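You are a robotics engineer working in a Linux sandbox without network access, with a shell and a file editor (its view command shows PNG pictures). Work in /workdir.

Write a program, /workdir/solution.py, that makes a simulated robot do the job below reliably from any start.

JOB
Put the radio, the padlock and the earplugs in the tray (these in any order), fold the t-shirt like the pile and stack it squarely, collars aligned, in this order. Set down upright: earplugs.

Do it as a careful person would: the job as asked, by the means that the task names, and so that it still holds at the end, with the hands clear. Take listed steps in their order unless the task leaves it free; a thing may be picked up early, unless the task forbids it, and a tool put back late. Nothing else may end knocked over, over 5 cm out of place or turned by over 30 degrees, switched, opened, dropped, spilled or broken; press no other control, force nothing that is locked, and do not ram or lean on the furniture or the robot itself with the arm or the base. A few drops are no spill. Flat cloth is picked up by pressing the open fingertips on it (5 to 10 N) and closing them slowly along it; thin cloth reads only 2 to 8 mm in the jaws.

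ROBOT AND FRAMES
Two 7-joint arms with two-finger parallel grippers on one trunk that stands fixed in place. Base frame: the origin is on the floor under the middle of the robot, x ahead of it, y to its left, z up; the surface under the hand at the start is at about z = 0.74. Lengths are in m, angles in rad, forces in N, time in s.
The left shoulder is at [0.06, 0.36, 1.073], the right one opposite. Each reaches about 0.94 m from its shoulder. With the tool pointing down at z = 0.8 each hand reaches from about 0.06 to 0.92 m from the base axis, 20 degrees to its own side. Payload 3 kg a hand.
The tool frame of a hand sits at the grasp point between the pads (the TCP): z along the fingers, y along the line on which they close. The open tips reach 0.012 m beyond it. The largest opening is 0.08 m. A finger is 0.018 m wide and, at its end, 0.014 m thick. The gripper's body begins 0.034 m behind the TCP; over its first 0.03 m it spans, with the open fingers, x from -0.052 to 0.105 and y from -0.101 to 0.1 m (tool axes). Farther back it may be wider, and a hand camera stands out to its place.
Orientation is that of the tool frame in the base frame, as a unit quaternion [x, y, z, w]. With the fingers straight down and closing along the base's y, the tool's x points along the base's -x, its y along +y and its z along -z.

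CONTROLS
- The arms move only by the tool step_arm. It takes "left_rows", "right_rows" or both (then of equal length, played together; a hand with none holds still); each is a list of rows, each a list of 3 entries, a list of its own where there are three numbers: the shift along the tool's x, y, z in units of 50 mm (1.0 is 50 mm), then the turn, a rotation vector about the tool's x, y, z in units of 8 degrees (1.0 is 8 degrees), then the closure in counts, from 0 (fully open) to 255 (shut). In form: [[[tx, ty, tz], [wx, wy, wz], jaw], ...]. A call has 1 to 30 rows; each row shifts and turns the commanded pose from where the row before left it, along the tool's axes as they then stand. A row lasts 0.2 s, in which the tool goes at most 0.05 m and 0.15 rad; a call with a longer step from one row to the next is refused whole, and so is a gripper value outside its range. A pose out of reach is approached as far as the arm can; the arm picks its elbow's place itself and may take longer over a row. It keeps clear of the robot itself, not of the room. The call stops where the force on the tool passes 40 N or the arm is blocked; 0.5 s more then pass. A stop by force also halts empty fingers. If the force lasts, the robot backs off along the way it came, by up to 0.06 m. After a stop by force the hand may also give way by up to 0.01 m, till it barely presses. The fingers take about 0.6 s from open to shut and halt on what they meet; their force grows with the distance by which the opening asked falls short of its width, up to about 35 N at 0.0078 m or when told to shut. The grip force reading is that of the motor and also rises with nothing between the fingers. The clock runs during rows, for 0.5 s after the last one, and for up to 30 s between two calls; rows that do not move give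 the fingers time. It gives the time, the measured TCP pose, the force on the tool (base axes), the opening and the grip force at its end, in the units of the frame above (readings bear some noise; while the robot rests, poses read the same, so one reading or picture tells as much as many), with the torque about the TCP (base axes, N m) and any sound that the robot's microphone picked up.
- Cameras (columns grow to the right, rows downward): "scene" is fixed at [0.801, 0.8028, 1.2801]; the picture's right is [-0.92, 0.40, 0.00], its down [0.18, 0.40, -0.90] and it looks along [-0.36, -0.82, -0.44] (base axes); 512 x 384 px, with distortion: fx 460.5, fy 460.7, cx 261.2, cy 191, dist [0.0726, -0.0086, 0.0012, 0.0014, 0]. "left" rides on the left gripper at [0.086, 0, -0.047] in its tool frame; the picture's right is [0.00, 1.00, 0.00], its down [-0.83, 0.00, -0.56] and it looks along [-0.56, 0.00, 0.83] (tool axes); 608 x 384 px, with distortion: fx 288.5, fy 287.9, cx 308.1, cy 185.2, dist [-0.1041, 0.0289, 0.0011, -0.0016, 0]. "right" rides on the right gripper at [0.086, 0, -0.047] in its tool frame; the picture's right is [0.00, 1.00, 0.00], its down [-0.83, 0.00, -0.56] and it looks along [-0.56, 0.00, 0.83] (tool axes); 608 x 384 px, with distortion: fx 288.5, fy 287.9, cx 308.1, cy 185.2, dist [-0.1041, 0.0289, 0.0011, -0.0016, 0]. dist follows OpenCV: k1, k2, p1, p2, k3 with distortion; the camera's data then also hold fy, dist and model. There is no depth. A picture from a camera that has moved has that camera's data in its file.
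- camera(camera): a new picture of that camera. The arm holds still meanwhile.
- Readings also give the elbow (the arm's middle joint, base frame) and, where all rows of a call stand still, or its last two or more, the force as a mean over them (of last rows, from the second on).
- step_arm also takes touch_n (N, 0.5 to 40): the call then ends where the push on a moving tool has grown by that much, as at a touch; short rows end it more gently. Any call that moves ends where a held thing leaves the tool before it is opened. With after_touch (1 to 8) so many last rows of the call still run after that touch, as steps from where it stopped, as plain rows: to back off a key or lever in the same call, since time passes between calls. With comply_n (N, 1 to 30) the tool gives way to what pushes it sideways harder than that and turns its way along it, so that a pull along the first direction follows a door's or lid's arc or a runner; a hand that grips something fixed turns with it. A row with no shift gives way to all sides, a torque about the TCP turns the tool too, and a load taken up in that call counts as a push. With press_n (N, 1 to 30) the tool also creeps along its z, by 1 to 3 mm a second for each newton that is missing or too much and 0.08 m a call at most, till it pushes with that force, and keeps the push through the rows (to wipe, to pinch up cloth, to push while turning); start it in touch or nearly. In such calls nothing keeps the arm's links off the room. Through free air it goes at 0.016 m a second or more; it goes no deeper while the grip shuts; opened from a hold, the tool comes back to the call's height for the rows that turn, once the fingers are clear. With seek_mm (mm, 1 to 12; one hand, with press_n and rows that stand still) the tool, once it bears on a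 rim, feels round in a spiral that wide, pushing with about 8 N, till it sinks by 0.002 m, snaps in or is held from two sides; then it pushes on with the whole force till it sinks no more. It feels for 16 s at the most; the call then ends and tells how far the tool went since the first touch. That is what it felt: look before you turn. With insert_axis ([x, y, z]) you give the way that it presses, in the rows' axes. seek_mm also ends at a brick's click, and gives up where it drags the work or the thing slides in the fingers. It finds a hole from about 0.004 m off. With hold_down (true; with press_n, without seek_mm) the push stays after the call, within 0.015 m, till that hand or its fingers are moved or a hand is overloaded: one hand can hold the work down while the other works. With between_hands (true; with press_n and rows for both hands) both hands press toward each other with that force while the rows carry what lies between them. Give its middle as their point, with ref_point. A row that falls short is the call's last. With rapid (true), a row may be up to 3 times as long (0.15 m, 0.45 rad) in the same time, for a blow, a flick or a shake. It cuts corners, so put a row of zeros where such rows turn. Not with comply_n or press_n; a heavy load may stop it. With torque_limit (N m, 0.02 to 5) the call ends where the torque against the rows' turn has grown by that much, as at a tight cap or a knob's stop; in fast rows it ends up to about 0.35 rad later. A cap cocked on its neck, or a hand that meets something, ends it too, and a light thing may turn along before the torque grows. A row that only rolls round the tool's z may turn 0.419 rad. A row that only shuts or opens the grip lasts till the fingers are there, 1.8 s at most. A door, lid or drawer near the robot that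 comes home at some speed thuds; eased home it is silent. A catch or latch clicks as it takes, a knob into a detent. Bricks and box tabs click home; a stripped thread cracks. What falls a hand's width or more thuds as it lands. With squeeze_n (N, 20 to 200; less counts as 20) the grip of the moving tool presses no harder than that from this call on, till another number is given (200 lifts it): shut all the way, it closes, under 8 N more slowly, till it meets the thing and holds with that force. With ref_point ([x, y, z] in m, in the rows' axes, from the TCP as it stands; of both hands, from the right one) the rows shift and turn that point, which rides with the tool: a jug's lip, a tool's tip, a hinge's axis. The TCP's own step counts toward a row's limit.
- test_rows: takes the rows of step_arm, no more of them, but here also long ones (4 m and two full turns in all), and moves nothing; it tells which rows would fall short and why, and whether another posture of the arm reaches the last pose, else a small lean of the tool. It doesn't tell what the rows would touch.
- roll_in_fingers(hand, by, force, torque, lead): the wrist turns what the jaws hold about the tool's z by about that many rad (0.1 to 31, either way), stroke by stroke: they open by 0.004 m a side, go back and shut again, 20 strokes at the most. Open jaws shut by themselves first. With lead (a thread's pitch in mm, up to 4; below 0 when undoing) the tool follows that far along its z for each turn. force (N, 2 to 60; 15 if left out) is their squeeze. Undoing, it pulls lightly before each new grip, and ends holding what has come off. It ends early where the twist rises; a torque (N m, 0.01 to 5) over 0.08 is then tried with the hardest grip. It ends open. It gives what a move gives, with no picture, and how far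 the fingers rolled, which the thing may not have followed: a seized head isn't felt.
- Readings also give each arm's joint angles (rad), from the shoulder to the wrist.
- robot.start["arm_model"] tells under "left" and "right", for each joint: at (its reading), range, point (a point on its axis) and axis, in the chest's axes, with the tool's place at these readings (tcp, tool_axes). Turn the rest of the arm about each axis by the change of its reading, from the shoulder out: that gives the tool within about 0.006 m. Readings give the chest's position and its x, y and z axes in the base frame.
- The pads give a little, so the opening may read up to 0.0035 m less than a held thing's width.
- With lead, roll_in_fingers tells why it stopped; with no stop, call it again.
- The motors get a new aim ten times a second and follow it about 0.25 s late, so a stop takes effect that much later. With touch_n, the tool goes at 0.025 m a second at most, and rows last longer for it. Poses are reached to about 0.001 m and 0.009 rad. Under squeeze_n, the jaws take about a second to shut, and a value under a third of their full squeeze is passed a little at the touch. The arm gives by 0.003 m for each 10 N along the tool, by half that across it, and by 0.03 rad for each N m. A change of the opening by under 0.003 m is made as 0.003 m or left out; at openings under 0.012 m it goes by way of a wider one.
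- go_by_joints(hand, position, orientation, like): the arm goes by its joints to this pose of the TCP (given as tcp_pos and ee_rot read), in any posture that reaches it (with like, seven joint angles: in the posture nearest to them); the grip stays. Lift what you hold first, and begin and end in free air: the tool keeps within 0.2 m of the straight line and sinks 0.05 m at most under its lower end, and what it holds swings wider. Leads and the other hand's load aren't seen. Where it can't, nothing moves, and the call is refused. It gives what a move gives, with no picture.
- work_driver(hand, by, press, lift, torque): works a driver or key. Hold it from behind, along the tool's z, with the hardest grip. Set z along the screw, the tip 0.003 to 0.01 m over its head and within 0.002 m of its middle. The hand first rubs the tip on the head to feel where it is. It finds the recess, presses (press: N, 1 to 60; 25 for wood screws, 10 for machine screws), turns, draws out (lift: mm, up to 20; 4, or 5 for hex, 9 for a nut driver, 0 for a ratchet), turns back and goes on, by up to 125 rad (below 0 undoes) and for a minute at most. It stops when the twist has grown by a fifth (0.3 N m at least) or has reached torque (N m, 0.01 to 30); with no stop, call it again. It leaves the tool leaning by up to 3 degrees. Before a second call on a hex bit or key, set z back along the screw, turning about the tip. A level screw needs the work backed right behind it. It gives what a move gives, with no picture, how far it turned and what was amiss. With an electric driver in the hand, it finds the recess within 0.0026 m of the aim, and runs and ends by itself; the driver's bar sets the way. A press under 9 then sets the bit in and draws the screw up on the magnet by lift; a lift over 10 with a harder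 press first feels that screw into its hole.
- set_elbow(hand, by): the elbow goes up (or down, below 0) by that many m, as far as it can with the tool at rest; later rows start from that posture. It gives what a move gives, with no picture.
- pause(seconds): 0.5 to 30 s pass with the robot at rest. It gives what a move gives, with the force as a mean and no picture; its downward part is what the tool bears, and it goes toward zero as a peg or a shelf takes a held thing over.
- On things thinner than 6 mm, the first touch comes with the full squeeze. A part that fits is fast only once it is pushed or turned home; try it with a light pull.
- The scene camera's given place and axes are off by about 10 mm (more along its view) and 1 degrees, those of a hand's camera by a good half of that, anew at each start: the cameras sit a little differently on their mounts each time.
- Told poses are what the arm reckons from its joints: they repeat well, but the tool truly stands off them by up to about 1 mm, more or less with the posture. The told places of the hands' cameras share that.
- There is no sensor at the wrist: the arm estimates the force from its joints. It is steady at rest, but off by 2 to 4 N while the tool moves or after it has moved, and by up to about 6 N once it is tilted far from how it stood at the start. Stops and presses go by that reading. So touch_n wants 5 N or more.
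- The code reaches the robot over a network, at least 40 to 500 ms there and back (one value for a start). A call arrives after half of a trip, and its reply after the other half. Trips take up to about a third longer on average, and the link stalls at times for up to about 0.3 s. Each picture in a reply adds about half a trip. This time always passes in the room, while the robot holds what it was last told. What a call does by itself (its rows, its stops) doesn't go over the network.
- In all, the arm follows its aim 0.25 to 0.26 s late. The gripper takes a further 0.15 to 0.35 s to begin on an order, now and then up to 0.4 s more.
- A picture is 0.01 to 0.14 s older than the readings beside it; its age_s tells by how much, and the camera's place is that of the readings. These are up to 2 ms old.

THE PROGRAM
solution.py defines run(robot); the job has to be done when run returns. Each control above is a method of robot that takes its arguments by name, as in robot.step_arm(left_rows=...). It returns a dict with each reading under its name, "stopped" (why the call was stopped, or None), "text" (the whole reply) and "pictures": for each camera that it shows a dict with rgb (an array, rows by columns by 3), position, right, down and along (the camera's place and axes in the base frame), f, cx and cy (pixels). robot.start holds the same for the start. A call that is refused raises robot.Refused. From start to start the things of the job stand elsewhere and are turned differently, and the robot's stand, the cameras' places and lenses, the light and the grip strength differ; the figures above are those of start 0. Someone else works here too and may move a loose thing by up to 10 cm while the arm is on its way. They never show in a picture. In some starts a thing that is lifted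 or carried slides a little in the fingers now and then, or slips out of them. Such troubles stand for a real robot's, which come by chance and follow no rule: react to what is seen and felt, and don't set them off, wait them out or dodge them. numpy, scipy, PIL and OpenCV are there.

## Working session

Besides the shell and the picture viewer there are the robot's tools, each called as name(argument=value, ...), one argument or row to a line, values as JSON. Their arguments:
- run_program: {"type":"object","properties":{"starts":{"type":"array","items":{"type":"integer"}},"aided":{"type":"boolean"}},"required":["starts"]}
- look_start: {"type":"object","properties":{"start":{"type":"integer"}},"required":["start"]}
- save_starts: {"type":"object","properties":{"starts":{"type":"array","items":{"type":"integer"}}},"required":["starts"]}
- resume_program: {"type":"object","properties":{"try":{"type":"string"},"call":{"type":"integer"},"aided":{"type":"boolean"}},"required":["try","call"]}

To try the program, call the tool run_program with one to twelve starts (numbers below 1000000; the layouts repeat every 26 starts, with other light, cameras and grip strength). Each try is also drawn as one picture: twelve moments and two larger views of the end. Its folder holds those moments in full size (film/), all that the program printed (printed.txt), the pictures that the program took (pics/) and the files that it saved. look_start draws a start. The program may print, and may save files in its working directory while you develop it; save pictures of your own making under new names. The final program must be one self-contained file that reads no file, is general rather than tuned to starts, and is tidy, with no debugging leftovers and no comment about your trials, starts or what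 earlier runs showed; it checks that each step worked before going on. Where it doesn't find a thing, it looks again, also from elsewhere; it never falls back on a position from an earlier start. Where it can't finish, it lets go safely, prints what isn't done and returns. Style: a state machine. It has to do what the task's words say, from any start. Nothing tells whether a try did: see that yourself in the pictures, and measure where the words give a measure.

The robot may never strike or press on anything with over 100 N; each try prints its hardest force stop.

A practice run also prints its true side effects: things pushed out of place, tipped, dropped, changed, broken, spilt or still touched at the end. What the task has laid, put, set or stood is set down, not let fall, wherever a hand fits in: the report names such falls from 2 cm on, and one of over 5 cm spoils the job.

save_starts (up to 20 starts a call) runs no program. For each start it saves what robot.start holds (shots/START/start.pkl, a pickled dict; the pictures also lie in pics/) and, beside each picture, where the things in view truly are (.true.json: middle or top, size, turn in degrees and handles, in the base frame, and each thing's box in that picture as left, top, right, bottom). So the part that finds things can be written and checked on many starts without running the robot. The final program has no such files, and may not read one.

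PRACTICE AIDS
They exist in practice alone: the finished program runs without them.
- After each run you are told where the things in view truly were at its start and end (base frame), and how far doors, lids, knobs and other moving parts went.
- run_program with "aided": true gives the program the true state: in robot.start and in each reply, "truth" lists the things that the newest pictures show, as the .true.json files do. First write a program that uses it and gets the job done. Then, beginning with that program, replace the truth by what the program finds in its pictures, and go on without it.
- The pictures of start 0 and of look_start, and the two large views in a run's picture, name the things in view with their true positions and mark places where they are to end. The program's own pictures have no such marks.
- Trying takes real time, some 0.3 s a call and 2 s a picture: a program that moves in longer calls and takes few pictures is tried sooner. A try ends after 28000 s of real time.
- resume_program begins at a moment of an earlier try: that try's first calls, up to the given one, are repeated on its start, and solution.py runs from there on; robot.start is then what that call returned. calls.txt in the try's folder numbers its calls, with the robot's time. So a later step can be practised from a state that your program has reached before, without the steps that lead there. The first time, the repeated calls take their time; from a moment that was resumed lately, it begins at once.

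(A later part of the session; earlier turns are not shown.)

```bash
cd /workdir && cat src/a_head.py src/b_view.py src/c_arm.py
```

```text
"""Put the radio, padlock and earplugs in the tray, then fold the t-shirt and stack it on the pile."""
import itertools
import math
import time
from collections import Counter

import cv2
import numpy as np
from scipy import ndimage
from scipy.optimize import least_squares, minimize
from scipy.spatial.transform import Rotation

HANDS = ("left", "right")
OTHER = {"left": "right", "right": "left"}
SIDE = {"left": 1.0, "right": -1.0}
TABLE_Z = 0.74
UP = np.array([0.0, 0.0, 1.0])
FINGERS_DOWN = np.diag([-1.0, 1.0, -1.0])
QUARTER = math.pi / 2


class Trouble(Exception):
    """A step could not be carried out."""


# ---------------------------------------------------------------- geometry

def turn(vector):
    """Rotation matrix of a rotation vector."""
    x, y, z = vector
    angle = math.sqrt(x * x + y * y + z * z)
    if angle < 1e-15:
        return np.eye(3)
    k = np.array([[0.0, -z, y], [z, 0.0, -x], [-y, x, 0.0]]) / angle
    return np.eye(3) + math.sin(angle) * k + (1 - math.cos(angle)) * (k @ k)


def turn_vector(matrix):
    return Rotation.from_matrix(matrix).as_rotvec()


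def wrap(angle, period=2 * math.pi):
    return (angle + period / 2) % period - period / 2


def heading(angle):
    return np.array([math.cos(angle), math.sin(angle)])


def angle_of(v):
    return math.atan2(v[1], v[0])


def unit(v):
    return np.asarray(v, float) / max(np.linalg.norm(v), 1e-9)


def left_of(v):
    return np.array([-v[1], v[0]])


def at(xy, height):
    """The point over xy at a height above the table."""
    return np.array([xy[0], xy[1], TABLE_Z + height])


def pose(xy, height, yaw=0.0, pitch=0.0, roll=0.0):
    """Fingers down, the camera looking along yaw; pitch swings the fingers the way it looks, roll to its left."""
    return np.array([xy[0], xy[1], TABLE_Z + height, yaw, pitch, roll])


def aimed(xy, height, yaw, pitch):
    """The pose from which the hand's camera has a place on the table in the middle of its picture."""
    ahead = -0.086 * math.cos(pitch) - 0.047 * math.sin(pitch)
    ahead += (height + 0.047 * math.cos(pitch) - 0.086 * math.sin(pitch)) * math.tan(pitch + 0.54)
    return pose(xy - ahead * heading(yaw), height, yaw, pitch)


def raised(p, height):
    """The same pose at another height above the table."""
    return np.r_[p[:2], TABLE_Z + height, p[3:]]


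def tool_axes(p):
    return turn((0, 0, p[3])) @ turn((p[5], -p[4], 0)) @ FINGERS_DOWN


def rectangle(centre, angle, half):
    along = heading(angle)
    return np.array([centre + i * half[0] * along + j * half[1] * left_of(along)
                     for i, j in ((1, 1), (-1, 1), (-1, -1), (1, -1))])


def disk(radius):
    r = max(1, int(round(radius)))
    return cv2.getStructuringElement(cv2.MORPH_ELLIPSE, (2 * r + 1, 2 * r + 1))


def opened(mask, radius):
    return cv2.morphologyEx(mask.astype(np.uint8), cv2.MORPH_OPEN, disk(radius)) > 0


def closed(mask, radius):
    return cv2.morphologyEx(mask.astype(np.uint8), cv2.MORPH_CLOSE, disk(radius)) > 0


def grown(mask, radius):
    return cv2.distanceTransform((~mask).astype(np.uint8), cv2.DIST_L2, 5) <= radius + 0.01


def shrunk(mask, radius):
    return ~grown(~mask, radius)


def filled(mask):
    outlines, _ = cv2.findContours(mask.astype(np.uint8), cv2.RETR_EXTERNAL, cv2.CHAIN_APPROX_SIMPLE)
    return cv2.drawContours(np.zeros(mask.shape, np.uint8), outlines, -1, 1, cv2.FILLED) > 0


def hull(mask):
    outline = cv2.convexHull(cv2.findNonZero(mask.astype(np.uint8)))
    return cv2.fillConvexPoly(np.zeros(mask.shape, np.uint8), outline, 1) > 0


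def blobs(mask, least=1):
    """The connected parts of a mask with at least so many pixels, largest first."""
    count, labels, stats, _ = cv2.connectedComponentsWithStats(mask.astype(np.uint8))
    order = sorted(range(1, count), key=lambda i: -stats[i, cv2.CC_STAT_AREA])
    return [labels == i for i in order if stats[i, cv2.CC_STAT_AREA] >= least]


# ---------------------------------------------------------------- pictures

class Grid:
    """A top view of a patch of table: rows run along x, columns along y."""

    def __init__(self, low, high, step):
        self.low, self.step = np.array(low, float), step
        xs, ys = (np.arange(low[i], high[i], step) for i in (0, 1))
        self.xy = np.stack(np.meshgrid(xs, ys, indexing="ij"), -1)
        self.shape = self.xy.shape[:2]

    @classmethod
    def around(cls, centre, half, step):
        return cls(np.asarray(centre) - half, np.asarray(centre) + half, step)

    def cell(self, xy):
        return (np.asarray(xy) - self.low) / self.step

    def read(self, field, xy, outside=0.0):
        cells = np.moveaxis(self.cell(xy).reshape(-1, 2), -1, 0)
        values = ndimage.map_coordinates(field.astype(np.float32, copy=False), cells, order=1, cval=outside)
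        return values.reshape(np.shape(xy)[:-1])

    def area(self, mask):
        return float(mask.sum()) * self.step ** 2

    def fill(self, polygon):
        mask = np.zeros(self.shape, np.uint8)
        cv2.fillPoly(mask, [np.round(self.cell(polygon)[:, ::-1] * 16).astype(np.int32)], 1, shift=4)
        return mask > 0

    def outline(self, mask):
        """The outer contour of a blob, anticlockwise, as table coordinates."""
        found, _ = cv2.findContours(mask.astype(np.uint8), cv2.RETR_EXTERNAL, cv2.CHAIN_APPROX_NONE)
        points = self.low + max(found, key=len)[:, 0, ::-1] * self.step
        return points if cv2.contourArea(points.astype(np.float32), True) > 0 else points[::-1]

    def depth(self, mask):
        """Signed distance to the mask's border, positive inside."""
        inside = cv2.distanceTransform(mask.astype(np.uint8), cv2.DIST_L2, 5)
        outside = cv2.distanceTransform((~mask).astype(np.uint8), cv2.DIST_L2, 5)
        return np.clip(np.where(mask, inside - 0.5, 0.5 - outside) * self.step, -2, 2).astype(np.float32)


class View:
    """A hand camera's picture with its lens model and its colours relative to the table's green."""

    def __init__(self, picture, hand, gap=0.08, green=None):
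        self.hand = hand
        self.rgb = np.ascontiguousarray(picture["rgb"])
        u, _, vt = np.linalg.svd(np.array([picture[k] for k in ("right", "down", "along")], float).T)
        self.told = np.array(picture["position"], float), u @ vt
        self.mount(np.zeros(6))
        self.lens = np.array([[picture["f"], 0, picture["cx"]],
                              [0, picture.get("fy", picture["f"]), picture["cy"]], [0, 0, 1.0]])
        self.dist = np.array(picture.get("dist", np.zeros(5)), float)
        self.clear = ~self.fingers(gap)
        self.colour = self.log_colour(self.rgb)
        self.green = self.table_colour(green)

    def mount(self, error):
        """Apply the shift and turn by which the camera sits off its told place."""
        self.position = self.told[0] + self.told[1] @ error[:3]
        self.axes = self.told[1] @ turn(error[3:])

    def fingers(self, gap):
        mask = np.zeros(self.rgb.shape[:2], np.uint8)
        mount = np.array([[0, -0.827, -0.562], [1, 0, 0], [0, -0.562, 0.827]])
        for side in (-1, 1):
            corners = [(x, side * (gap / 2 + y), z) for x in (-0.017, 0.017)
                       for y, z in ((-0.007, 0.018), (0.022, 0.018), (-0.007, -0.015), (0.02, -0.04), (0.047, -0.04))]
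            rays = (np.array(corners) - (0.086, 0, -0.047)) @ mount
            cv2.fillConvexPoly(mask, cv2.convexHull(self.pixels(rays).astype(np.int32)), 1)
        return mask > 0

    @staticmethod
    def log_colour(rgb):
        """Red over green, blue over green and brightness, all as logarithms."""
        log = np.log(cv2.GaussianBlur(rgb.astype(np.float32), (0, 0), 0.8) + 4)
        return np.stack([log[..., 0] - log[..., 1], log[..., 2] - log[..., 1], log.mean(-1)], -1)

    def hide(self, points):
        """Mark what lies behind the body that these points span as not seen."""
        pixels = self.project(points)
        pixels = pixels[pixels[:, 0] != -1000].astype(np.int32)
        if len(pixels) > 2:
            self.clear &= cv2.fillConvexPoly(np.zeros(self.clear.shape, np.uint8), cv2.convexHull(pixels), 1) == 0

    def hide_ball(self, centre, radius):
        sight = unit(centre - self.position)
        side = unit(np.cross(sight, self.axes[:, 1]))
        self.hide([centre + radius * turn(a * sight) @ side for a in np.arange(12) * math.pi / 6])

    def table_colour(self, fallback):
        red, blue = self.colour[..., 0], self.colour[..., 1]
        guess = self.clear & (red < -0.06) & (red > -0.4) & (blue < -0.06) & (blue > -0.45)
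        if guess.sum() < 4000:
            return np.array([-0.16, -0.18, 4.5]) if fallback is None else fallback
        return np.median(self.colour[guess], 0)

    def pixels(self, rays):
        depth = np.maximum(rays[..., 2], 1e-3)
        x, y = rays[..., 0] / depth, rays[..., 1] / depth
        r2 = np.minimum(x * x + y * y, 3.0)
        k1, k2, p1, p2, k3 = self.dist
        gain = 1 + r2 * (k1 + r2 * (k2 + r2 * k3))
        u = x * gain + 2 * p1 * x * y + p2 * (r2 + 2 * x * x)
        v = y * gain + p1 * (r2 + 2 * y * y) + 2 * p2 * x * y
        return np.stack([u * self.lens[0, 0] + self.lens[0, 2], v * self.lens[1, 1] + self.lens[1, 2]], -1)

    def project(self, points):
        rays = (np.asarray(points, float) - self.position) @ self.axes
        pixels = self.pixels(rays)
        pixels[rays[..., 2] < 0.4 * np.linalg.norm(rays, axis=-1)] = -1000
        return pixels

    def top(self, grid, height=0.0, within=True):
        """The picture as seen from above, as if everything lay at one height."""
        return Top(self, grid, height, within)


class Top:
    """A view laid onto a grid, with masks of the colours that matter."""

    def __init__(self, view, grid, height, within):
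        self.view, self.grid, self.height = view, grid, height
        points = np.dstack([grid.xy, np.full(grid.shape, TABLE_Z + height)])
        pixels = view.project(points).astype(np.float32)
        self.seen = (cv2.remap(view.clear.astype(np.float32), pixels, None, cv2.INTER_LINEAR) > 0.99) & within
        colour = cv2.remap(view.colour, pixels, None, cv2.INTER_LINEAR) - view.green.astype(np.float32)
        self.redness, self.blueness, self.light = np.moveaxis(colour, -1, 0)

    @property
    def table(self):
        return self.seen & (np.abs(self.redness) < 0.085) & (np.abs(self.blueness) < 0.11)

    @property
    def blue(self):
        return self.seen & (self.blueness - self.redness > 0.27) & (self.blueness > 0.25)

    @property
    def orange(self):
        return self.seen & (self.redness > 0.55) & (self.blueness < -0.2)

    @property
    def red(self):
        return self.seen & (self.redness > 0.48) & (self.blueness > -0.05)

    @property
    def yellow(self):
        return self.seen & (self.redness > 0.17) & (self.redness < 0.55) & (self.blueness < -0.3)

    @property
    def grey(self):
        return (self.seen & (self.blueness > 0.1) & (self.redness > 0.04) & (self.redness < 0.4)
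                & (self.blueness - self.redness < 0.22))


def radio_mask(top):
    """Dull grey blobs, made whole across the display, which is as green as the table."""
    step = top.grid.step
    plain = top.seen & ~top.table & ~grown(top.blue | top.yellow | top.seen & (top.redness > 0.45), 2)
    mask = np.zeros_like(plain)
    for part in blobs(closed(opened(closed(plain, 0.002 / step), 0.006 / step), 0.019 / step), 0.001 / step ** 2):
        if np.median(top.light[part]) < 0.15 and top.grey[part].mean() > 0.4:
            mask |= hull(part) if top.grid.area(part) < 0.009 else part
    return mask


def padlock_mask(top):
    """Red with what it encloses; in the tray, whose glow reddens other things, only strong red counts."""
    red = top.red & ((top.redness > 0.75) | ~grown(opened(top.orange, 2), 0.02 / top.grid.step))
    return filled(closed(red, 0.013 / top.grid.step))


def earplugs_mask(top):
    return filled(closed(top.yellow, 0.004 / top.grid.step))


def tray_mask(top):
    return filled(closed(top.orange, 0.004 / top.grid.step))


def table_pattern(top):
    """The faint mottling of the bare table, and where it can be seen."""
    bare = shrunk(closed(top.table, 1), 5)
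    weight = bare.astype(np.float32)

    def mean(sigma):
        return cv2.GaussianBlur(top.light * weight, (0, 0), sigma) / (cv2.GaussianBlur(weight, (0, 0), sigma) + 1e-4)

    fine = mean(1.0) - 2 * mean(5.0) + mean(7.0)
    return np.clip(fine, -0.015, 0.015) * weight, bare


def calibrate(views, grid):
    """Find how each hand's camera sits off its told place, by matching the table's mottling between views."""
    patterns = [table_pattern(v.top(grid)) for v in views]
    size, slack, matches = 32, 9, []
    for (i, (first, first_ok)), (j, (second, second_ok)) in itertools.combinations(enumerate(patterns), 2):
        both = first_ok & second_ok
        for r in range(slack, grid.shape[0] - size - slack, size // 2):
            for c in range(slack, grid.shape[1] - size - slack, size // 2):
                if both[r:r + size, c:c + size].mean() < 0.7:
                    continue
                score = cv2.matchTemplate(second[r - slack:r + size + slack, c - slack:c + size + slack],
                                          first[r:r + size, c:c + size], cv2.TM_CCOEFF_NORMED)
                a, b = np.unravel_index(score.argmax(), score.shape)
                if score[a, b] < 0.4 or not (0 < a < 2 * slack and 0 < b < 2 * slack):
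                    continue
                peak = [(lo - hi) / (2 * (lo + hi - 2 * score[a, b]) - 1e-9)
                        for lo, hi in ((score[a - 1, b], score[a + 1, b]), (score[a, b - 1], score[a, b + 1]))]
                here = grid.xy[r, c] + (size - 1) / 2 * grid.step
                matches.append((i, j, *here, *(here + (np.array([a, b]) - slack + peak) * grid.step), score[a, b]))
    if len(matches) < 12:
        return {h: np.zeros(6) for h in HANDS}
    matches = np.array(matches)
    pairs = matches[:, :2].astype(int)
    spots = np.dstack([matches[:, 2:6].reshape(-1, 2, 2), np.full(pairs.shape, TABLE_Z)])
    origins, frames = np.array([v.position for v in views]), np.array([v.axes for v in views])
    rays = np.einsum("nka,nkab->nkb", spots - origins[pairs], frames[pairs])
    spread = np.tile([0.004] * 3 + [0.008] * 3, 2)

    def misfit(x):
        error = dict(zip(HANDS, (x * spread).reshape(2, 6)))
        origin = np.array([v.told[0] + v.told[1] @ error[v.hand][:3] for v in views])[pairs]
        way = np.einsum("nkab,nkb->nka", np.array([v.told[1] @ turn(error[v.hand][3:]) for v in views])[pairs], rays)
        hits = origin[..., :2] + way[..., :2] * ((TABLE_Z - origin[..., 2]) / way[..., 2])[..., None]
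        gap = (hits[:, 0] - hits[:, 1]) / 0.0015
        return np.r_[(gap * matches[:, 6:] / (1 + (gap ** 2).sum(1, keepdims=True)) ** 0.3).ravel(), 0.7 * x]

    x = least_squares(misfit, np.zeros(12), loss="soft_l1").x
    return dict(zip(HANDS, (x * spread).reshape(2, 6)))



# ---------------------------------------------------------------- arms

class Arm:
    """One arm's kinematics, to foresee whether it reaches a pose and where its links will pass."""

    SPAN = 0.692
    HAND_BALLS = np.array([(x, y, -0.05, 0.017) for x in (-0.017, 0.017) for y in (-0.086, 0.086)]
                          + [(0, y, -0.08, 0.032) for y in (-0.07, 0.07)]
                          + [(0.088, 0, -0.055, 0.022), (-0.032, 0, -0.058, 0.024), (0.05, 0, -0.125, 0.04),
                             (0, 0, -0.14, 0.055), (0, 0, -0.207, 0.062), (0, 0, -0.255, 0.05)])

    def __init__(self, model, chest, chest_axes):
        chest, chest_axes = np.array(chest), np.array(chest_axes)
        self.zero, self.limits = np.array(model["at"]), np.array(model["range"])
        self.points = chest + np.array(model["point"]) @ chest_axes
        self.axes = np.array([unit(a) for a in np.array(model["axis"]) @ chest_axes])
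        self.tcp = chest + np.array(model["tcp"]) @ chest_axes
        self.tool = (np.array(model["tool_axes"]) @ chest_axes).T
        self.shoulder = self.points[1]
        self.cross = np.array([np.cross(np.eye(3), a) for a in self.axes])

    def forward(self, joints):
        """The TCP, the tool's axes, and a point on and the direction of each joint's axis."""
        angles = (joints - self.zero)[:, None, None]
        turns = np.eye(3) + np.sin(angles) * self.cross + (1 - np.cos(angles)) * (self.cross @ self.cross)
        rotation, shift = np.eye(3), np.zeros(3)
        points, axes = np.empty((7, 3)), np.empty((7, 3))
        for i in range(7):
            points[i], axes[i] = rotation @ self.points[i] + shift, rotation @ self.axes[i]
            rotation = rotation @ turns[i]
            shift = points[i] - rotation @ self.points[i]
        return rotation @ self.tcp + shift, rotation @ self.tool, points, axes

    def advance(self, joints, goal, free=np.ones(7), rounds=5):
        """The joints after the least motion of the free ones to a pose, and the arm's balls there; or None."""
        axes_wanted = tool_axes(goal)
        for _ in range(rounds):
            tcp, tool, points, axes = self.forward(joints)
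            spin = axes_wanted @ tool.T
            error = np.r_[goal[:3] - tcp, 0.5 * (spin - spin.T)[[2, 0, 1], [1, 2, 0]]]
            if np.abs(error).max() < 0.002:
                inside = (joints > self.limits[:, 0] - 0.005) & (joints < self.limits[:, 1] + 0.005)
                return (joints, self.balls(tcp, tool, points, axes)) if inside.all() else None
            jacobian = np.r_[np.cross(axes, tcp - points).T, axes.T] * free
            step = jacobian.T @ np.linalg.solve(jacobian @ jacobian.T + 1e-4 * np.eye(6), error)
            joints = joints + step * min(1.0, 0.5 / np.abs(step).max())
        return None

    def posture(self, goal, twist=0.0):
        """Joints for a pose with the elbow up, twisted to the left by so much; or None."""
        bearing = angle_of(goal[:2] - self.shoulder[:2])
        seed = np.array([bearing + twist, 0.3, -twist, 1.9, 0.0, 0.9, goal[3] - bearing])
        seed[[0, 2, 6]] *= np.sign(self.axes[[0, 2, 6], 2])
        reached = self.advance(seed, goal, np.array([1, 1, 0, 1, 1, 1, 1]), 20)
        return reached and reached[0]

    def balls(self, tcp, tool, points, axes):
        """Balls (x, y, z, radius) that wrap the hand, the forearm and the elbow."""
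        elbow, wrist = points[3], points[5]
        links = [(*elbow - 0.04 * axes[3], 0.07), (*elbow + 0.04 * axes[3], 0.07), (*(2 * elbow + wrist) / 3, 0.075),
                 (*wrist, 0.065), (*wrist - 0.075 * axes[5], 0.056), (*(elbow + 2 * wrist) / 3 - 0.07 * axes[5], 0.05)]
        return np.r_[np.c_[tcp + self.HAND_BALLS[:, :3] @ tool.T, self.HAND_BALLS[:, 3]], links]

    def wrist(self, places, p):
        """Where the wrist's centre and its bulge would be with the TCP at these places, turned like pose p."""
        along = tool_axes(p)[:, 2]
        flange = places - 0.207 * along
        back = self.shoulder - flange
        back -= (back @ along)[..., None] * along
        back /= np.linalg.norm(back, axis=-1, keepdims=True)
        return flange + 0.088 * back, flange + 0.088 * back + 0.075 * back @ np.cross(np.eye(3), along)

    def span(self, p):
        """How far the wrist's centre is from the shoulder in a pose."""
        return np.linalg.norm(self.wrist(p[:3], p)[0] - self.shoulder)

    def fits(self, places, p, walls):
        """A quick guess at whether the arm has reach and room with its TCP at these places."""
        centre, bulge = self.wrist(places, p)
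        roomy = [bulge[..., :2] @ normal - offset > 0.065 for normal, offset in walls]
        return np.all(roomy + [np.linalg.norm(centre - self.shoulder, axis=-1) < self.SPAN], 0)

    def leaned(self, p):
        """The pose with the fingers swung outward by as little as brings it within reach."""
        if self.span(p) <= self.SPAN:
            return p
        outward = np.r_[0, 0, 0, 0, heading(angle_of(p[:2] - self.shoulder[:2]) - p[3])]
        low, high = 0.0, 1.25
        for _ in range(9):
            middle = (low + high) / 2
            low, high = (low, middle) if self.span(p + middle * outward) <= self.SPAN else (middle, high)
        return p + high * outward

    def lean(self, p):
        """By how much the fingers have to swing outward to reach a pose."""
        return np.linalg.norm(self.leaned(p) - p)

    def yaws(self, xy, yaw, period=2 * math.pi):
        """All yaws equal to this one up to the period that the last joint can take over xy."""
        bearing = angle_of(np.asarray(xy) - self.shoulder[:2])
        low, high = np.sort(self.limits[6] * self.axes[6, 2] / abs(self.axes[6, 2])) + bearing
        first = low + 0.1 + (yaw - low - 0.1) % period
        return list(np.arange(first, high - 0.1, period))


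class Body:
    """Both arms: their readings, their moves and their cameras."""

    def __init__(self, robot):
        self.robot, self.reply = robot, robot.start
        start = robot.start
        self.arms = {h: Arm(start["arm_model"][h], start["chest position"], start["chest axes"]) for h in HANDS}
        self.jaws = {h: self.counts(self.gap(h)) for h in HANDS}
        self.mounts = {h: np.zeros(6) for h in HANDS}
        self.greens = dict.fromkeys(HANDS)
        self.walls = []

    @staticmethod
    def counts(opening):
        return int(np.clip(round(255 * (1 - opening / 0.08)), 0, 255))

    def gap(self, hand):
        return self.reply[hand + "_finger_gap"]

    def joints(self, hand):
        return np.array(self.reply[hand + "_joint angles"], float)

    def axes(self, hand):
        return Rotation.from_quat(self.reply[hand + "_ee_rot"]).as_matrix()

    def pose(self, hand):
        axes = self.axes(hand)
        lean = unit(axes[:2, 2]) * math.acos(np.clip(-axes[2, 2], -1, 1))
        yaw = angle_of((turn((lean[1], -lean[0], 0)).T @ axes @ FINGERS_DOWN)[:, 0])
        arm = self.arms[hand]
        rough = (angle_of(self.reply[hand + "_tcp_pos"][:2] - arm.shoulder[:2])
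                 + self.joints(hand)[6] * np.sign(arm.axes[6, 2]))
        yaw = rough + wrap(yaw - rough)
        return np.r_[self.reply[hand + "_tcp_pos"], yaw, lean @ heading(yaw), lean @ left_of(heading(yaw))]

    def balls(self, hand):
        """Balls round the arm as it stands, with one for the fingers."""
        arm = self.arms[hand]
        return np.r_[arm.balls(*arm.forward(self.joints(hand))), [(*self.pose(hand)[:3], 0.02 + self.gap(hand) / 2)]]

    def view(self, picture, hand):
        view = View(picture, hand, self.gap(hand), self.greens[hand])
        view.mount(self.mounts[hand])
        for ball in self.balls(OTHER[hand]):
            view.hide_ball(ball[:3], ball[3] + 0.015)
        self.greens[hand] = view.green
        return view

    def look(self, hand):
        return self.view(self.robot.camera(camera=hand)["pictures"][hand], hand)

    def sample(self, paths, shift, spin, lean=True, starts=None):
        """Cut the hands' paths, which have equally many waypoints, into common steps no longer than given."""
        hands = list(paths)
        corners = np.array([[(starts or {}).get(h, self.pose(h)), *paths[h]] for h in hands]).swapaxes(0, 1)

        def cost(a, b):
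            gap = b - a
            return max(np.linalg.norm(gap[:, :3], axis=1).max() / shift, np.linalg.norm(gap[:, 3:], axis=1).max() / spin)

        def fitted(poses):
            return np.array([self.arms[h].leaned(p) for h, p in zip(hands, poses)]) if lean else poses

        steps, last = [], corners[0]
        for goal in corners[1:]:
            first, goal = last, fitted(goal)
            count = max(1, math.ceil(cost(first, goal) - 1e-6))
            for share in np.arange(1, count + 1) / count:
                here = fitted(first + (goal - first) * share)
                parts = max(1, math.ceil(cost(last, here) - 1e-6))
                steps += [last + (here - last) * i / parts for i in range(1, parts + 1)]
                last = here
        return {h: [s[i] for s in steps] for i, h in enumerate(hands)}

    def foresee(self, hand, path, start=None, lean=True, solids=()):
        """The least room left to walls and solids along a path, and the pose and joints at its end."""
        first, joints = start or (self.pose(hand), self.joints(hand))
        steps = self.sample({hand: path}, 0.05, 0.25, lean, {hand: first})[hand]
        rooms = []
        for step in [first] + steps:
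            reached = self.arms[hand].advance(joints, step)
            if reached is None:
                return -1.0, None
            joints, balls = reached
            rooms.append(self.room(balls, solids))
        return self.least(rooms), (steps[-1], joints)

    @staticmethod
    def least(rooms):
        """The least of these rooms, but for a first stretch on which the arm only gets out of a tight place."""
        first = next((i for i in range(1, len(rooms)) if rooms[i] < rooms[i - 1] - 0.001), len(rooms) - 1)
        return min(rooms[first:])

    def room(self, balls, solids):
        """The least room between balls and the table, the walls with what may hang on them, and solids."""
        bottoms = balls[:, 2] - balls[:, 3] - TABLE_Z
        trim = np.where(balls[:, 2] + balls[:, 3] > TABLE_Z + 0.11, 0.018, -0.008)
        return min([bottoms.min() + 0.003]
                   + [(balls[:, :2] @ normal - offset - balls[:, 3] - trim).min() for normal, offset in self.walls]
                   + [np.maximum(s.distance(balls[:, :2]) - balls[:, 3], bottoms - s.height + 0.007).min() for s in solids])

    def posture(self, hand, goal, twist, solids):
        """Joints for a pose in which the arm is clear of walls and solids; or None."""
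        arm = self.arms[hand]
        joints = arm.posture(goal, twist)
        return None if joints is None or self.room(arm.balls(*arm.forward(joints)), solids) < 0.01 else joints

    def play(self, steps, jaws, **options):
        """Send the steps as rows; tell whether the hands got to the last one."""
        count = len(next(iter(steps.values())))
        for first in range(0, count, 30):
            rows = {}
            for hand, poses in steps.items():
                place, axes = self.pose(hand)[:3], self.axes(hand)
                rows[hand + "_rows"] = []
                for p, jaw in zip(poses[first:first + 30], jaws[hand][first:]):
                    shift, spin = axes.T @ (p[:3] - place), turn_vector(axes.T @ tool_axes(p))
                    rows[hand + "_rows"].append([(shift / 0.05).tolist(), (spin / math.radians(8)).tolist(), int(jaw)])
                    place, axes, self.jaws[hand] = p[:3], tool_axes(p), int(jaw)
            self.reply = self.robot.step_arm(**rows, **options)
            ends = {h: poses[:first + 30][-1] for h, poses in steps.items()}
            if self.reply["stopped"] or any(np.linalg.norm(self.pose(h)[:3] - p[:3]) > 0.007
                                            or abs(self.pose(h)[3] - p[3]) > 0.06 for h, p in ends.items()):
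                return False
        return True

    def move(self, paths, speed=0.22, spin=0.68, opening=None, lean=True, **options):
        """Move the hands along their waypoints together; tell whether they arrived."""
        steps = self.sample(paths, 0.2 * speed, 0.2 * spin, lean)
        if speed > 0.22 or spin > 0.68:
            options["rapid"] = True
        jaws = {h: [self.jaws[h] if opening is None else self.counts(opening)] * len(steps[h]) for h in steps}
        return self.play(steps, jaws, **options)

    def travel(self, paths, **options):
        """A move through free air, which has to arrive."""
        if not self.move(paths, **options):
            raise Trouble(f"the arm did not get there ({self.reply['stopped'] or 'out of reach'})")

    def swing_room(self, hand, joints, solids=()):
        """The least room on the way to these joints when all of them turn evenly."""
        arm, first = self.arms[hand], self.joints(hand)
        way = np.linspace(first, joints, 3 + int(np.abs(joints - first).max() / 0.25))
        return self.least([self.room(arm.balls(*arm.forward(q)), solids) for q in way])

    def swing(self, hand, goal, joints):
        """Go to a pose by the joints, in the posture given."""
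        self.reply = self.robot.go_by_joints(hand=hand, position=goal[:3].tolist(), like=joints.tolist(),
                                             orientation=Rotation.from_matrix(tool_axes(goal)).as_quat().tolist())
        if self.reply["stopped"] or np.linalg.norm(self.pose(hand)[:3] - goal[:3]) > 0.01:
            raise Trouble(f"the arm did not get there ({self.reply['stopped']})")

    def grip(self, openings, rows=1, **options):
        self.jaws.update({h: self.counts(width) for h, width in openings.items()})
        still = {h + "_rows": [[[0, 0, 0], [0, 0, 0], self.jaws[h]]] * rows for h in openings}
        self.reply = self.robot.step_arm(**still, **options)
```

```bash
cd /workdir && cat src/f_shirt.py src/g_cloth.py src/j_job.py
```

```text
# ---------------------------------------------------------------- the t-shirt

class Shirt:
    """The t-shirt as it shows from above: its outline, its tips and its straight edges."""

    LENGTH, HALF = 0.47, 0.176

    def __init__(self, views, table, centre, solids, height=0.004):
        self.grid = grid = Grid.around(centre, 0.5, 0.002)
        for view, solid in itertools.product(views, solids):
            view.hide([at(c, h) for c in rectangle(solid.centre, solid.angle, solid.half + 0.008)
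                       for h in (0.0, solid.height)])
        self.tops = [view.top(grid, height, table.covers(grid)) for view in views]
        self.seen = np.any([top.seen for top in self.tops], 0)
        bare = np.any([top.seen & ~self.fabric(top) for top in self.tops], 0)
        parts = blobs(opened(closed(self.seen & ~bare, 1), 1), 0.008 / grid.step ** 2)
        if not parts:
            raise Trouble("the t-shirt is not in view")
        self.mask = filled(parts[0])
        self.outline = grid.outline(self.mask)
        self.centre, self.area = grid.xy[self.mask].mean(0), grid.area(self.mask)

    @staticmethod
    def fabric(top):
        blue = top.seen & (top.blueness - top.redness > 0.13) & (top.blueness > 0.19)
        emblem = top.seen & (top.redness > 0.12) & (top.blueness < 0.0) & grown(opened(blue, 2), 0.02 / top.grid.step)
        return blue | grown(opened(emblem, 1), 1)

    def tips(self, radius=0.022):
        """The sharp corners of the outline, each with the direction from it into the cloth."""
        kernel = disk(radius / self.grid.step).astype(np.float32)
        cover = cv2.filter2D((self.mask | ~self.seen).astype(np.float32), -1, kernel / kernel.sum())
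        cover = self.grid.read(cover, self.outline)
        sharpest = cover == ndimage.minimum_filter1d(cover, int(0.06 / self.grid.step), mode="wrap")
        inner = self.grid.xy[self.mask]
        return [(tip, unit(inner[np.linalg.norm(inner - tip, axis=1) < radius].mean(0) - tip))
                for tip in self.outline[sharpest & (cover < 0.35)]]

    def reach(self, origin, way, offsets):
        """How far the cloth reaches from origin along way, on parallel lines so far to the left."""
        steps = np.arange(-0.3, 0.6, 0.001)
        points = origin + np.asarray(offsets)[:, None, None] * left_of(way) + steps[:, None] * way
        return np.where(self.grid.read(self.mask, points) > 0.5, steps, -0.3).max(1)

    def edge(self, origin, way, first, last):
        """A stretch of the edge that faces way: its distance, its turn and how far it strays from straight."""
        offsets = np.linspace(first, last, 24)
        reach = self.reach(origin, way, offsets)
        slope = np.median((reach[12:] - reach[:12]) / (offsets[12:] - offsets[:12]))
        rest = reach - slope * (offsets - offsets.mean())
        return np.median(rest), -math.atan(slope), np.percentile(np.abs(rest - np.median(rest)), 90)

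    def body(self, inward, length):
        """The box from the edge nearest the robot over so much of both sides; None unless all three are straight."""
        along = inward
        for _ in range(3):
            left, right = (self.outline[np.argmax(self.outline @ (side * left_of(along) - along))] for side in (1, -1))
            along = -left_of(unit(left - right))
        origin, half = (left + right) / 2, np.linalg.norm(left - right) / 2
        for _ in range(3):
            across = left_of(along)
            near = self.edge(origin, -along, -0.8 * half, 0.8 * half)
            left, right = self.edge(origin, across, -length, -0.03), self.edge(origin, -across, 0.03, length)
            origin, half = origin - near[0] * along + (left[0] - right[0]) / 2 * across, (left[0] + right[0]) / 2
            turns = np.array([near[1], left[1], right[1]])
            along = heading(angle_of(along) + np.average(turns, weights=np.square([1.6 * half, length, length])))
        if half < 0.05 or max(near[2], left[2], right[2]) > 0.018 or np.ptp(turns) > 0.5 or along @ inward < 0.6:
            return None
        end = self.reach(origin, along, np.linspace(-0.07, 0.07, 15)).max()
        return Solid(origin + end / 2 * along, angle_of(along), (end / 2, half), 0.0)

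    def printed(self):
        """The print, from a view that shows its words if there is one; None where it does not show."""
        marks = [mark for mark in (lettering(top, self.mask) for top in self.tops) if mark]
        return min(marks, key=lambda mark: mark.angle is None, default=None)

    def neck(self, box):
        """The point midway between the collar's two tips at the far end of a box; None unless both show."""
        offsets = np.arange(-0.12, 0.1201, 0.002)
        reach = ndimage.uniform_filter1d(self.reach(box.centre, box.along, offsets), 3)
        peak = sum(np.minimum(reach - np.roll(reach, shift), 0.012) for shift in (-9, 9))
        pairs = [(min(peak[i], peak[j]) + (reach[i] + reach[j]) / 2 - np.median(reach[i + 12:j - 11]), i, j)
                 for i in range(9, 60) for j in range(i + 46, min(i + 60, len(offsets) - 9))
                 if abs(reach[i] - reach[j]) < 0.025]
        relief, i, j = max(pairs, default=(0, 0, 0))
        return box.point((reach[i] + reach[j]) / 2, (offsets[i] + offsets[j]) / 2) if relief > 0.014 else None

    def midline(self, box):
        """The box moved and turned so that its axis runs midway between the cloth's two sides."""
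        stations = np.linspace(0.03 - box.half[0], box.half[0] - 0.06, 24)
        left, right = (self.reach(box.centre, side * left_of(box.along), -side * stations) for side in (1, -1))
        shown = left + right > 0.14
        if shown.sum() < 8:
            return box
        slope, offset = np.polyfit(stations[shown], (left - right)[shown] / 2, 1)
        return Solid(box.point(0, offset), box.angle + math.atan(slope), box.half, box.height)

    def corner(self, way):
        """The point of the outline that lies farthest along way."""
        return self.outline[np.argmax(self.outline @ way)]

    def packet(self):
        """The box of the t-shirt folded in half, pointing toward its collar; None if it is not such a packet."""
        box, mark = box_around(self.grid, self.mask, 0.03), self.printed()
        if mark is None or mark.angle is None or not 0.08 < box.half[1] < box.half[0] < 0.15 or self.area < 3 * box.half.prod():
            return None
        box = box.fitted(self.grid, np.where(self.mask, 1, -1) * self.seen, free=True)
        quarters = round(wrap(mark.angle - box.angle) / QUARTER)
        return Solid(box.centre, wrap(box.angle + quarters * QUARTER), np.roll(box.half, quarters), box.height)


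class ClothMoves:
    """The ways in which the hands take, carry and push cloth."""

    def __init__(self, body):
        self.body = body

    def yaw(self, hand, places, closing, near=None):
        """A yaw at which the fingers close along a direction and the camera stays off the table at these places."""
        arm, near = self.body.arms[hand], self.body.pose(hand)[3] if near is None else near

        def cost(yaw):
            dip = max(arm.leaned(pose(xy, 0.016, yaw))[4] for xy in places)
            return abs(yaw - near) + 100 * max(0.0, dip - 0.15)

        return min(arm.yaws(np.mean(places, 0), angle_of(closing) + QUARTER, math.pi), key=cost)

    def pinch(self, grips, opening, press=7, floor=0.0):
        """Press the open fingers on cloth and close them.

        Each hand's grip is the pose where its fingers are to meet and the way to the finger that is to do the
        moving; where that is zero, both move alike.
        """
        body = self.body
        starts = {h: p + np.r_[out * opening / 2, 0, 0, 0, 0] for h, (p, out) in grips.items()}
        if max(body.arms[h].lean(p) for h, p in starts.items()) > 0.5:
            raise Trouble("the cloth lies out of reach")
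        body.travel({h: [raised(p, floor + 0.13), raised(p, floor + 0.06)] for h, p in starts.items()},
                    speed=0.35, spin=1.6, opening=opening)
        body.move({h: [raised(p, floor + 0.022)] for h, p in starts.items()}, speed=0.15)
        rows = {}
        for hand, (_, out) in grips.items():
            shift = body.axes(hand).T @ np.r_[-out * opening / 8, 0] / 0.05 + (0.004, 0, 0)
            closing = [[shift.tolist(), [0, 0, 0], body.counts(opening * share)] for share in (0.75, 0.5, 0.25, 0.0)]
            rows[hand + "_rows"] = ([[[0, 0, 0], [0, 0, 0], body.jaws[hand]]] * 4 + closing
                                    + [[[-0.004, 0, 0], [0, 0, 0], 255]] * 3)
            body.jaws[hand] = 255
        body.reply = body.robot.step_arm(**rows, press_n=press)
        if not all(map(self.holds, grips)):
            raise Trouble("the fingers took no cloth")

    def holds(self, hand):
        return self.body.jaws[hand] == 255 and self.body.gap(hand) > 0.0005

    def carry(self, paths, **options):
        arrived = self.body.move(paths, **options)
        if not all(map(self.holds, paths)):
            raise Trouble("the cloth left the fingers")
        if not arrived:
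            raise Trouble(f"the cloth did not arrive ({self.body.reply['stopped'] or 'out of reach'})")

    def release(self, hands, opening=0.03):
        body = self.body
        body.play({h: [body.pose(h) + (0, 0, rise, 0, 0, 0) for rise in (0.001, 0.003, 0.004)] for h in hands},
                  {h: [body.counts(opening)] * 3 for h in hands})

    def slide(self, hand, path):
        """Press the open fingers on folded cloth at the path's first pose and push it over the table along the rest."""
        body = self.body
        body.travel({hand: [raised(path[0], 0.14), raised(path[0], 0.07)]}, speed=0.35, spin=1.6, opening=0.08)
        body.move({hand: [raised(path[0], 0.024)]}, speed=0.15)
        here = body.pose(hand)
        steps = [here] * 3 + body.sample({hand: [raised(p, here[2] - TABLE_Z) for p in path[1:]]}, 0.025, 0.14)[hand]
        body.play({hand: steps}, {hand: [0] * len(steps)}, press_n=4)
        body.travel({hand: [raised(body.pose(hand), 0.14)]})

    @staticmethod
    def arc(start, end, yaw, pitch=0.0, land=0.024, lift=0.8, count=7):
        """The way of an edge that is turned over from start to end."""
        radius = np.linalg.norm(end - start) / 2
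        return [pose(start + (end - start) * (1 - math.cos(t)) / 2,
                     0.016 + lift * radius * math.sin(t) + (land - 0.016) * t / math.pi, yaw, pitch)
                for t in np.linspace(0, math.pi, count)[1:]]


class Drag:
    """How the packet is drawn onto the pile: by one corner, along its diagonal, over the pile's opposite corner."""

    def __init__(self, pile, packet, end, swing):
        """The leading corner is at the collar's end (end = 1) or the fold's (-1); the run-up is swung round by so much."""
        self.end, self.swing = end, swing
        self.lead = packet.half * (end, 1)
        self.way = pile.angle + angle_of(self.lead)
        self.entry = pile.point(*-self.lead)
        run_up = (np.linalg.norm(self.lead) + 0.025) * heading(self.way + swing)
        self.start = Solid(self.entry - run_up, pile.angle + swing, packet.half, packet.height)


# ---------------------------------------------------------------- the state machine

class Job:
    """Each state does one step, checks it and returns the state that comes next."""

    LIMITS = {"survey": 3, "choose_item": 40, "pick_item": 36, "place_item": 30, "aim_item": 10, "check_item": 36,
              "read_shirt": 70, "take_tip": 10, "take_second": 12, "open_out": 10, "shake_out": 8, "fold_side": 24,
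              "pull_back": 6, "line_up": 14, "check_stack": 8}

    def __init__(self, robot):
        self.body = Body(robot)
        self.shoulders = {h: arm.shoulder for h, arm in self.body.arms.items()}
        self.cloth = ClothMoves(self.body)
        self.table = self.tray = self.pile = self.heap = self.way = None
        self.shirt = self.tow = self.sheet = self.packet = self.drag = self.marks = None
        self.folds = 0
        self.items, self.stowed, self.given_up = {}, set(), set()
        self.visits, self.troubles = Counter(), Counter()
        self.stacked = False

    def run(self, state="survey"):
        while state != "finish":
            state = self.step(state)
        self.finish()

    def step(self, state):
        self.visits[state] += 1
        if self.visits[state] > self.LIMITS.get(state, 4):
            return "finish"
        try:
            return getattr(self, state)()
        except (Trouble, self.body.robot.Refused) as trouble:
            return self.recover(state, trouble)

    def recover(self, state, trouble):
        print(f"{state}: {trouble}")
        self.let_go()
        if state == "survey":
            return "survey"
        if state.endswith("_item") and self.way:
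            self.troubles[self.way.kind.name] += 1
            if self.troubles[self.way.kind.name] > 6:
                self.given_up.add(self.way.kind.name)
            return "choose_item" if state == "check_item" else "check_item"
        return "read_shirt"

    def let_go(self):
        """Set down whatever the hands hold, open them and lift them clear."""
        for hand in HANDS:
            if self.body.jaws[hand] == 255 and self.body.gap(hand) > 0.001:
                self.body.move({hand: [raised(self.body.pose(hand), 0.013)]}, touch_n=6, lean=False)
                self.body.grip({hand: self.body.gap(hand) + 0.02}, rows=3)
        for hand in HANDS:
            here = self.body.pose(hand)
            if here[2] < TABLE_Z + 0.14:
                self.body.move({hand: [raised(here, 0.15)]}, speed=0.12)

    def finish(self):
        self.let_go()
        missing = [f"the {kind.name} not in the tray" for kind in ITEMS if kind.name not in self.stowed]
        missing += [] if self.stacked else ["the t-shirt not folded and stacked"]
        print("Not done: " + ", ".join(missing) if missing else "Done.")

    # ------------------------------------------------------------ looking

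    def go(self, hand, goals, twist=0.0):
        """Bring the empty hand through free air to the first of these poses it can get to; tell whether it did."""
        body, solids = self.body, [s for s in (self.tray, self.pile, self.heap) if s is not None]
        here = body.pose(hand)
        for goal in goals:
            joints = body.posture(hand, goal, twist, solids)
            if joints is None:
                continue
            if here[2] < TABLE_Z + 0.16:
                body.travel({hand: [raised(here, 0.17)]})
            if np.linalg.norm(goal - here) < 0.15 and np.abs(joints - body.joints(hand)).max() < 0.3:
                body.travel({hand: [goal]})
                return True
            for inward in (0.0, 0.1, 0.1):
                here = body.pose(hand)
                if inward and body.walls:
                    normal = min(body.walls, key=lambda w: here[:2] @ w[0] - w[1])[0]
                    body.travel({hand: [here + np.r_[inward * normal, 0, 0, 0, 0]]})
                if body.swing_room(hand, joints, solids) > 0.008:
                    body.swing(hand, goal, joints)
                    return True
        return False

    def park(self, hand, far=False):
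        """Draw the hand back to its own side, and farther out if need be."""
        here, home = self.body.pose(hand), self.shoulders[hand][:2]
        spots = [home + (ahead, SIDE[hand] * out) for ahead, out in ((0.3, 0.27), (0.36, 0.04), (0.36, -0.04), (0.3, -0.14))]
        spots = spots if far else spots[1:]
        if np.linalg.norm(here[:2] - spots[0]) > 0.1 or here[2] < TABLE_Z + 0.19:
            self.go(hand, [pose(spot, 0.34, np.clip(here[3], -1.5, 1.5)) for spot in spots])

    def overlook(self, xy, height=0.3, hands=None):
        """A picture from above a place, by a hand that can get there; None if neither can."""
        for hand in hands or sorted(HANDS, key=lambda h: np.linalg.norm(self.shoulders[h][:2] - xy)):
            bearing = angle_of(xy - self.shoulders[hand][:2])
            yaws = [self.body.pose(hand)[3]] + [bearing - SIDE[hand] * k * 0.8 for k in range(4)]
            goals = [aimed(xy, height, yaw, pitch) for pitch in (-0.35, -0.15, 0.05, 0.25) for yaw in yaws]
            goals = [g for g in goals if self.body.arms[hand].fits(g[:3], g, self.body.walls)]
            if goals:
                self.make_way(hand, xy)
                if self.go(hand, goals):
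                    return self.body.look(hand)
        return None

    def make_way(self, hand, *places):
        """Park the other hand if it is near where this one is going."""
        line = np.concatenate([np.linspace(self.body.pose(hand)[:2], xy, 10) for xy in places])
        if np.linalg.norm(line - self.body.pose(OTHER[hand])[:2], axis=1).min() < 0.4:
            self.park(OTHER[hand], far=(SIDE[OTHER[hand]] * line[:, 1]).max() > 0.2)

    def survey(self):
        """Find the table and its walls, calibrate the hand cameras, and find all things of the job."""
        body, start = self.body, self.body.robot.start
        first = self.visits["survey"] == 1
        views = [body.view(start["pictures"][h], h) for h in HANDS] if first else [body.look(h) for h in HANDS]
        ahead = 0.42 + 0.06 * (self.visits["survey"] - 1)
        vantages = (("left", (ahead, 0.16), 0.58, 0.0, -0.25), ("right", (ahead, -0.25), 0.58, 0.0, -0.25),
                    ("left", (ahead + 0.16, 0.25), 0.4, -1.3, -0.15), ("left", (ahead + 0.08, 0.3), 0.42, 1.2, -0.15),
                    ("left", (ahead, 0.44), 0.42, 0.0, -0.1), ("right", (ahead + 0.12, -0.2), 0.4, 1.3, -0.15),
                    ("right", (ahead + 0.08, -0.2), 0.42, -0.7, -0.15))
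        for number, (hand, xy, height, yaw, pitch) in enumerate(vantages):
            if self.go(hand, [pose(np.add(xy, shift), height, yaw, pitch) for shift in ((0, 0), (-0.06, 0.1))]):
                views.append(body.look(hand))
            if number < 2:
                body.walls = Table(views, self.shoulders.values()).walls
        for view in views:
            view.mount(np.zeros(6))
        body.mounts = calibrate(views, Grid((0.2, -0.8), (1.2, 0.9), 0.003))
        for view in views:
            view.mount(body.mounts[view.hand])
        self.table = Table(views, self.shoulders.values())
        body.walls = self.table.walls
        self.tray, self.pile = find_tray(views), find_pile(views)
        if self.tray is None or self.pile is None:
            raise Trouble("the tray or the pile is not in view")
        self.heap = find_heap(views, self.table, self.pile)
        self.items = {kind.name: kind.find(views, self.table) for kind in ITEMS}
        return "choose_item"

    # ------------------------------------------------------------ things into the tray

    def solids(self, but=None):
        others = [k.whole(self.items[k.name]) for k in ITEMS if k is not but and self.items[k.name] is not None]
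        return [s for s in (self.tray, self.pile, self.heap) if s is not None] + others

    def contents(self, but):
        return [k.whole(self.items[k.name]) for k in ITEMS if k is not but and k.name in self.stowed]

    def search(self, kind):
        """Look for a thing from above where it was last seen, then along the whole table."""
        last = self.items[kind.name]
        middle = self.table.across(self.tray.centre)
        places = [] if last is None else [last.centre]
        for xy in places + [self.table.place(0.22, middle + across) for across in (0.05, 0.35, 0.65)]:
            view = self.overlook(xy, 0.36)
            box = view and kind.find([view], self.table)
            if box is not None:
                return kind.find([view], self.table, box.centre) or box
        return None

    def aim(self, way, state):
        """Choose the transfer's place in the tray."""
        slots = tray_slots(self.body, way, self.tray, self.contents(way.kind), self.table)
        return workable(self.body, way, state, slots, TRAY_FLOOR, self.solids(way.kind))

    def transfers(self, kind):
        """Transfers into the tray, then those to a spot where the other hand can take over."""
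        box, solids = self.items[kind.name], self.solids(kind)
        hands = sorted(HANDS, key=lambda h: np.linalg.norm(self.shoulders[h][:2] - self.tray.centre))
        for hand in hands:
            if np.linalg.norm(self.shoulders[hand][:2] - self.tray.centre) < 0.9:
                yield from (way for way, state in grasps(self.body, hand, kind, box, solids) if self.aim(way, state))
        for way, state in grasps(self.body, hands[1], kind, box, solids):
            if workable(self.body, way, state, handover_spots(way, self.table, solids, self.shoulders), 0.0, solids):
                yield way

    def plan(self, kind):
        """The handiest transfer; after repeated trouble with a thing, a different one."""
        skipped = 3 * max(0, self.troubles[kind.name] - 1)
        return next(itertools.islice(self.transfers(kind), skipped, None), None) or next(self.transfers(kind), None)

    def choose_item(self):
        todo = [kind for kind in ITEMS if kind.name not in self.stowed | self.given_up]
        for kind in todo:
            if self.items[kind.name] is None:
                self.items[kind.name] = self.search(kind)
            self.way = self.items[kind.name] and self.plan(kind)
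            if self.way:
                return "pick_item"
        self.given_up.update(kind.name for kind in todo)
        return "read_shirt"

    def pick_item(self):
        body, way = self.body, self.way
        hand, kind = way.hand, way.kind
        self.make_way(hand, way.grasp[:2], way.goal.centre)
        if not self.go(hand, [way.above(way.ENTRY, body.walls)], way.twist):
            raise Trouble(f"no free way to the {kind.name}")
        body.travel({hand: [way.above(way.HOVER, body.walls)]}, opening=way.opening, lean=False)
        box = self.items[kind.name] = kind.find([body.look(hand)], self.table, way.box.centre)
        if box is None:
            self.items[kind.name] = way.box
            return "check_item"
        box.angle = way.box.angle + (wrap(box.angle - way.box.angle) if kind.tail else 0.0)
        if np.linalg.norm(box.centre - way.box.centre) > 0.012 or abs(box.angle - way.box.angle) > 0.15:
            return "choose_item"
        way.grasp[:4], way.box = way.holding(box)[:4], box
        body.travel({hand: way.descent()}, speed=0.15, lean=False)
        body.move({hand: [way.grasp]}, speed=0.05, touch_n=8, lean=False)
        if body.pose(hand)[2] > way.grasp[2] + 0.006:
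            raise Trouble(f"the fingers met something beside the {kind.name}")
        body.grip({hand: 0.0})
        if not self.holds(way):
            raise Trouble(f"the {kind.name} is not in the grip")
        return "place_item"

    def holds(self, way):
        return abs(self.body.gap(way.hand) - 2 * way.kind.half[1]) < 0.008

    def look_past(self, way):
        """A picture by the hand that holds the thing, with the thing itself left out."""
        view, here = self.body.look(way.hand), self.body.pose(way.hand)
        corners = rectangle(way.goal.centre, way.goal.angle, way.kind.half + 0.006)
        view.hide([at(c, here[2] - way.grasp[2] + h) for c in corners for h in (-0.004, way.kind.height + 0.004)])
        return view

    def place_item(self):
        body, way = self.body, self.way
        hand, kind = way.hand, way.kind
        for goal in way.carry(self.solids(kind)):
            if not (body.move({hand: [goal]}, speed=0.17, lean=False) and self.holds(way)):
                raise Trouble(f"the {kind.name} did not arrive")
        way.grasp, way.box = way.holding(way.goal), way.goal
        if way.floor and not tray_stands(self.look_past(way), self.tray):
            return "aim_item"
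        landing = way.landing()
        body.move({hand: [landing - (0, 0, 0.006, 0, 0, 0)]}, speed=0.05, touch_n=6, lean=False)
        if not self.holds(way):
            raise Trouble(f"the {kind.name} left the grip")
        if body.pose(hand)[2] > landing[2] + 0.008:
            return "aim_item"
        body.grip({hand: 2 * kind.half[1] + 0.012}, rows=3)
        self.items[kind.name] = way.goal
        body.travel({hand: [raised(landing, way.HOVER)]}, speed=0.15, lean=False)
        return "check_item"

    def aim_item(self):
        """With the thing in the hand, look at the tray from higher up and choose the place in it anew."""
        body, way = self.body, self.way
        body.move({way.hand: [raised(way.grasp, 0.22)]}, speed=0.15, lean=False)
        self.tray = find_tray([self.look_past(way)], self.tray) or self.tray
        if not self.aim(way, (body.pose(way.hand), body.joints(way.hand))):
            raise Trouble(f"no place in the tray for the {way.kind.name}")
        return "place_item"

    def check_item(self):
        """See where the thing last handled is now."""
        kind, hand = self.way.kind, self.way.hand
        view = self.body.look(hand)
        box = kind.find([view], self.table, self.body.pose(hand)[:2], floor=TRAY_FLOOR) or self.search(kind)
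        if box is None or self.items[kind.name] is not self.way.goal or self.way.goal.distance(box.centre) > -0.005:
            self.items[kind.name] = box
        if box is None:
            self.given_up.add(kind.name)
        elif self.tray.distance(self.items[kind.name].corners).max() < 0.0:
            self.stowed.add(kind.name)
        return "choose_item"
```

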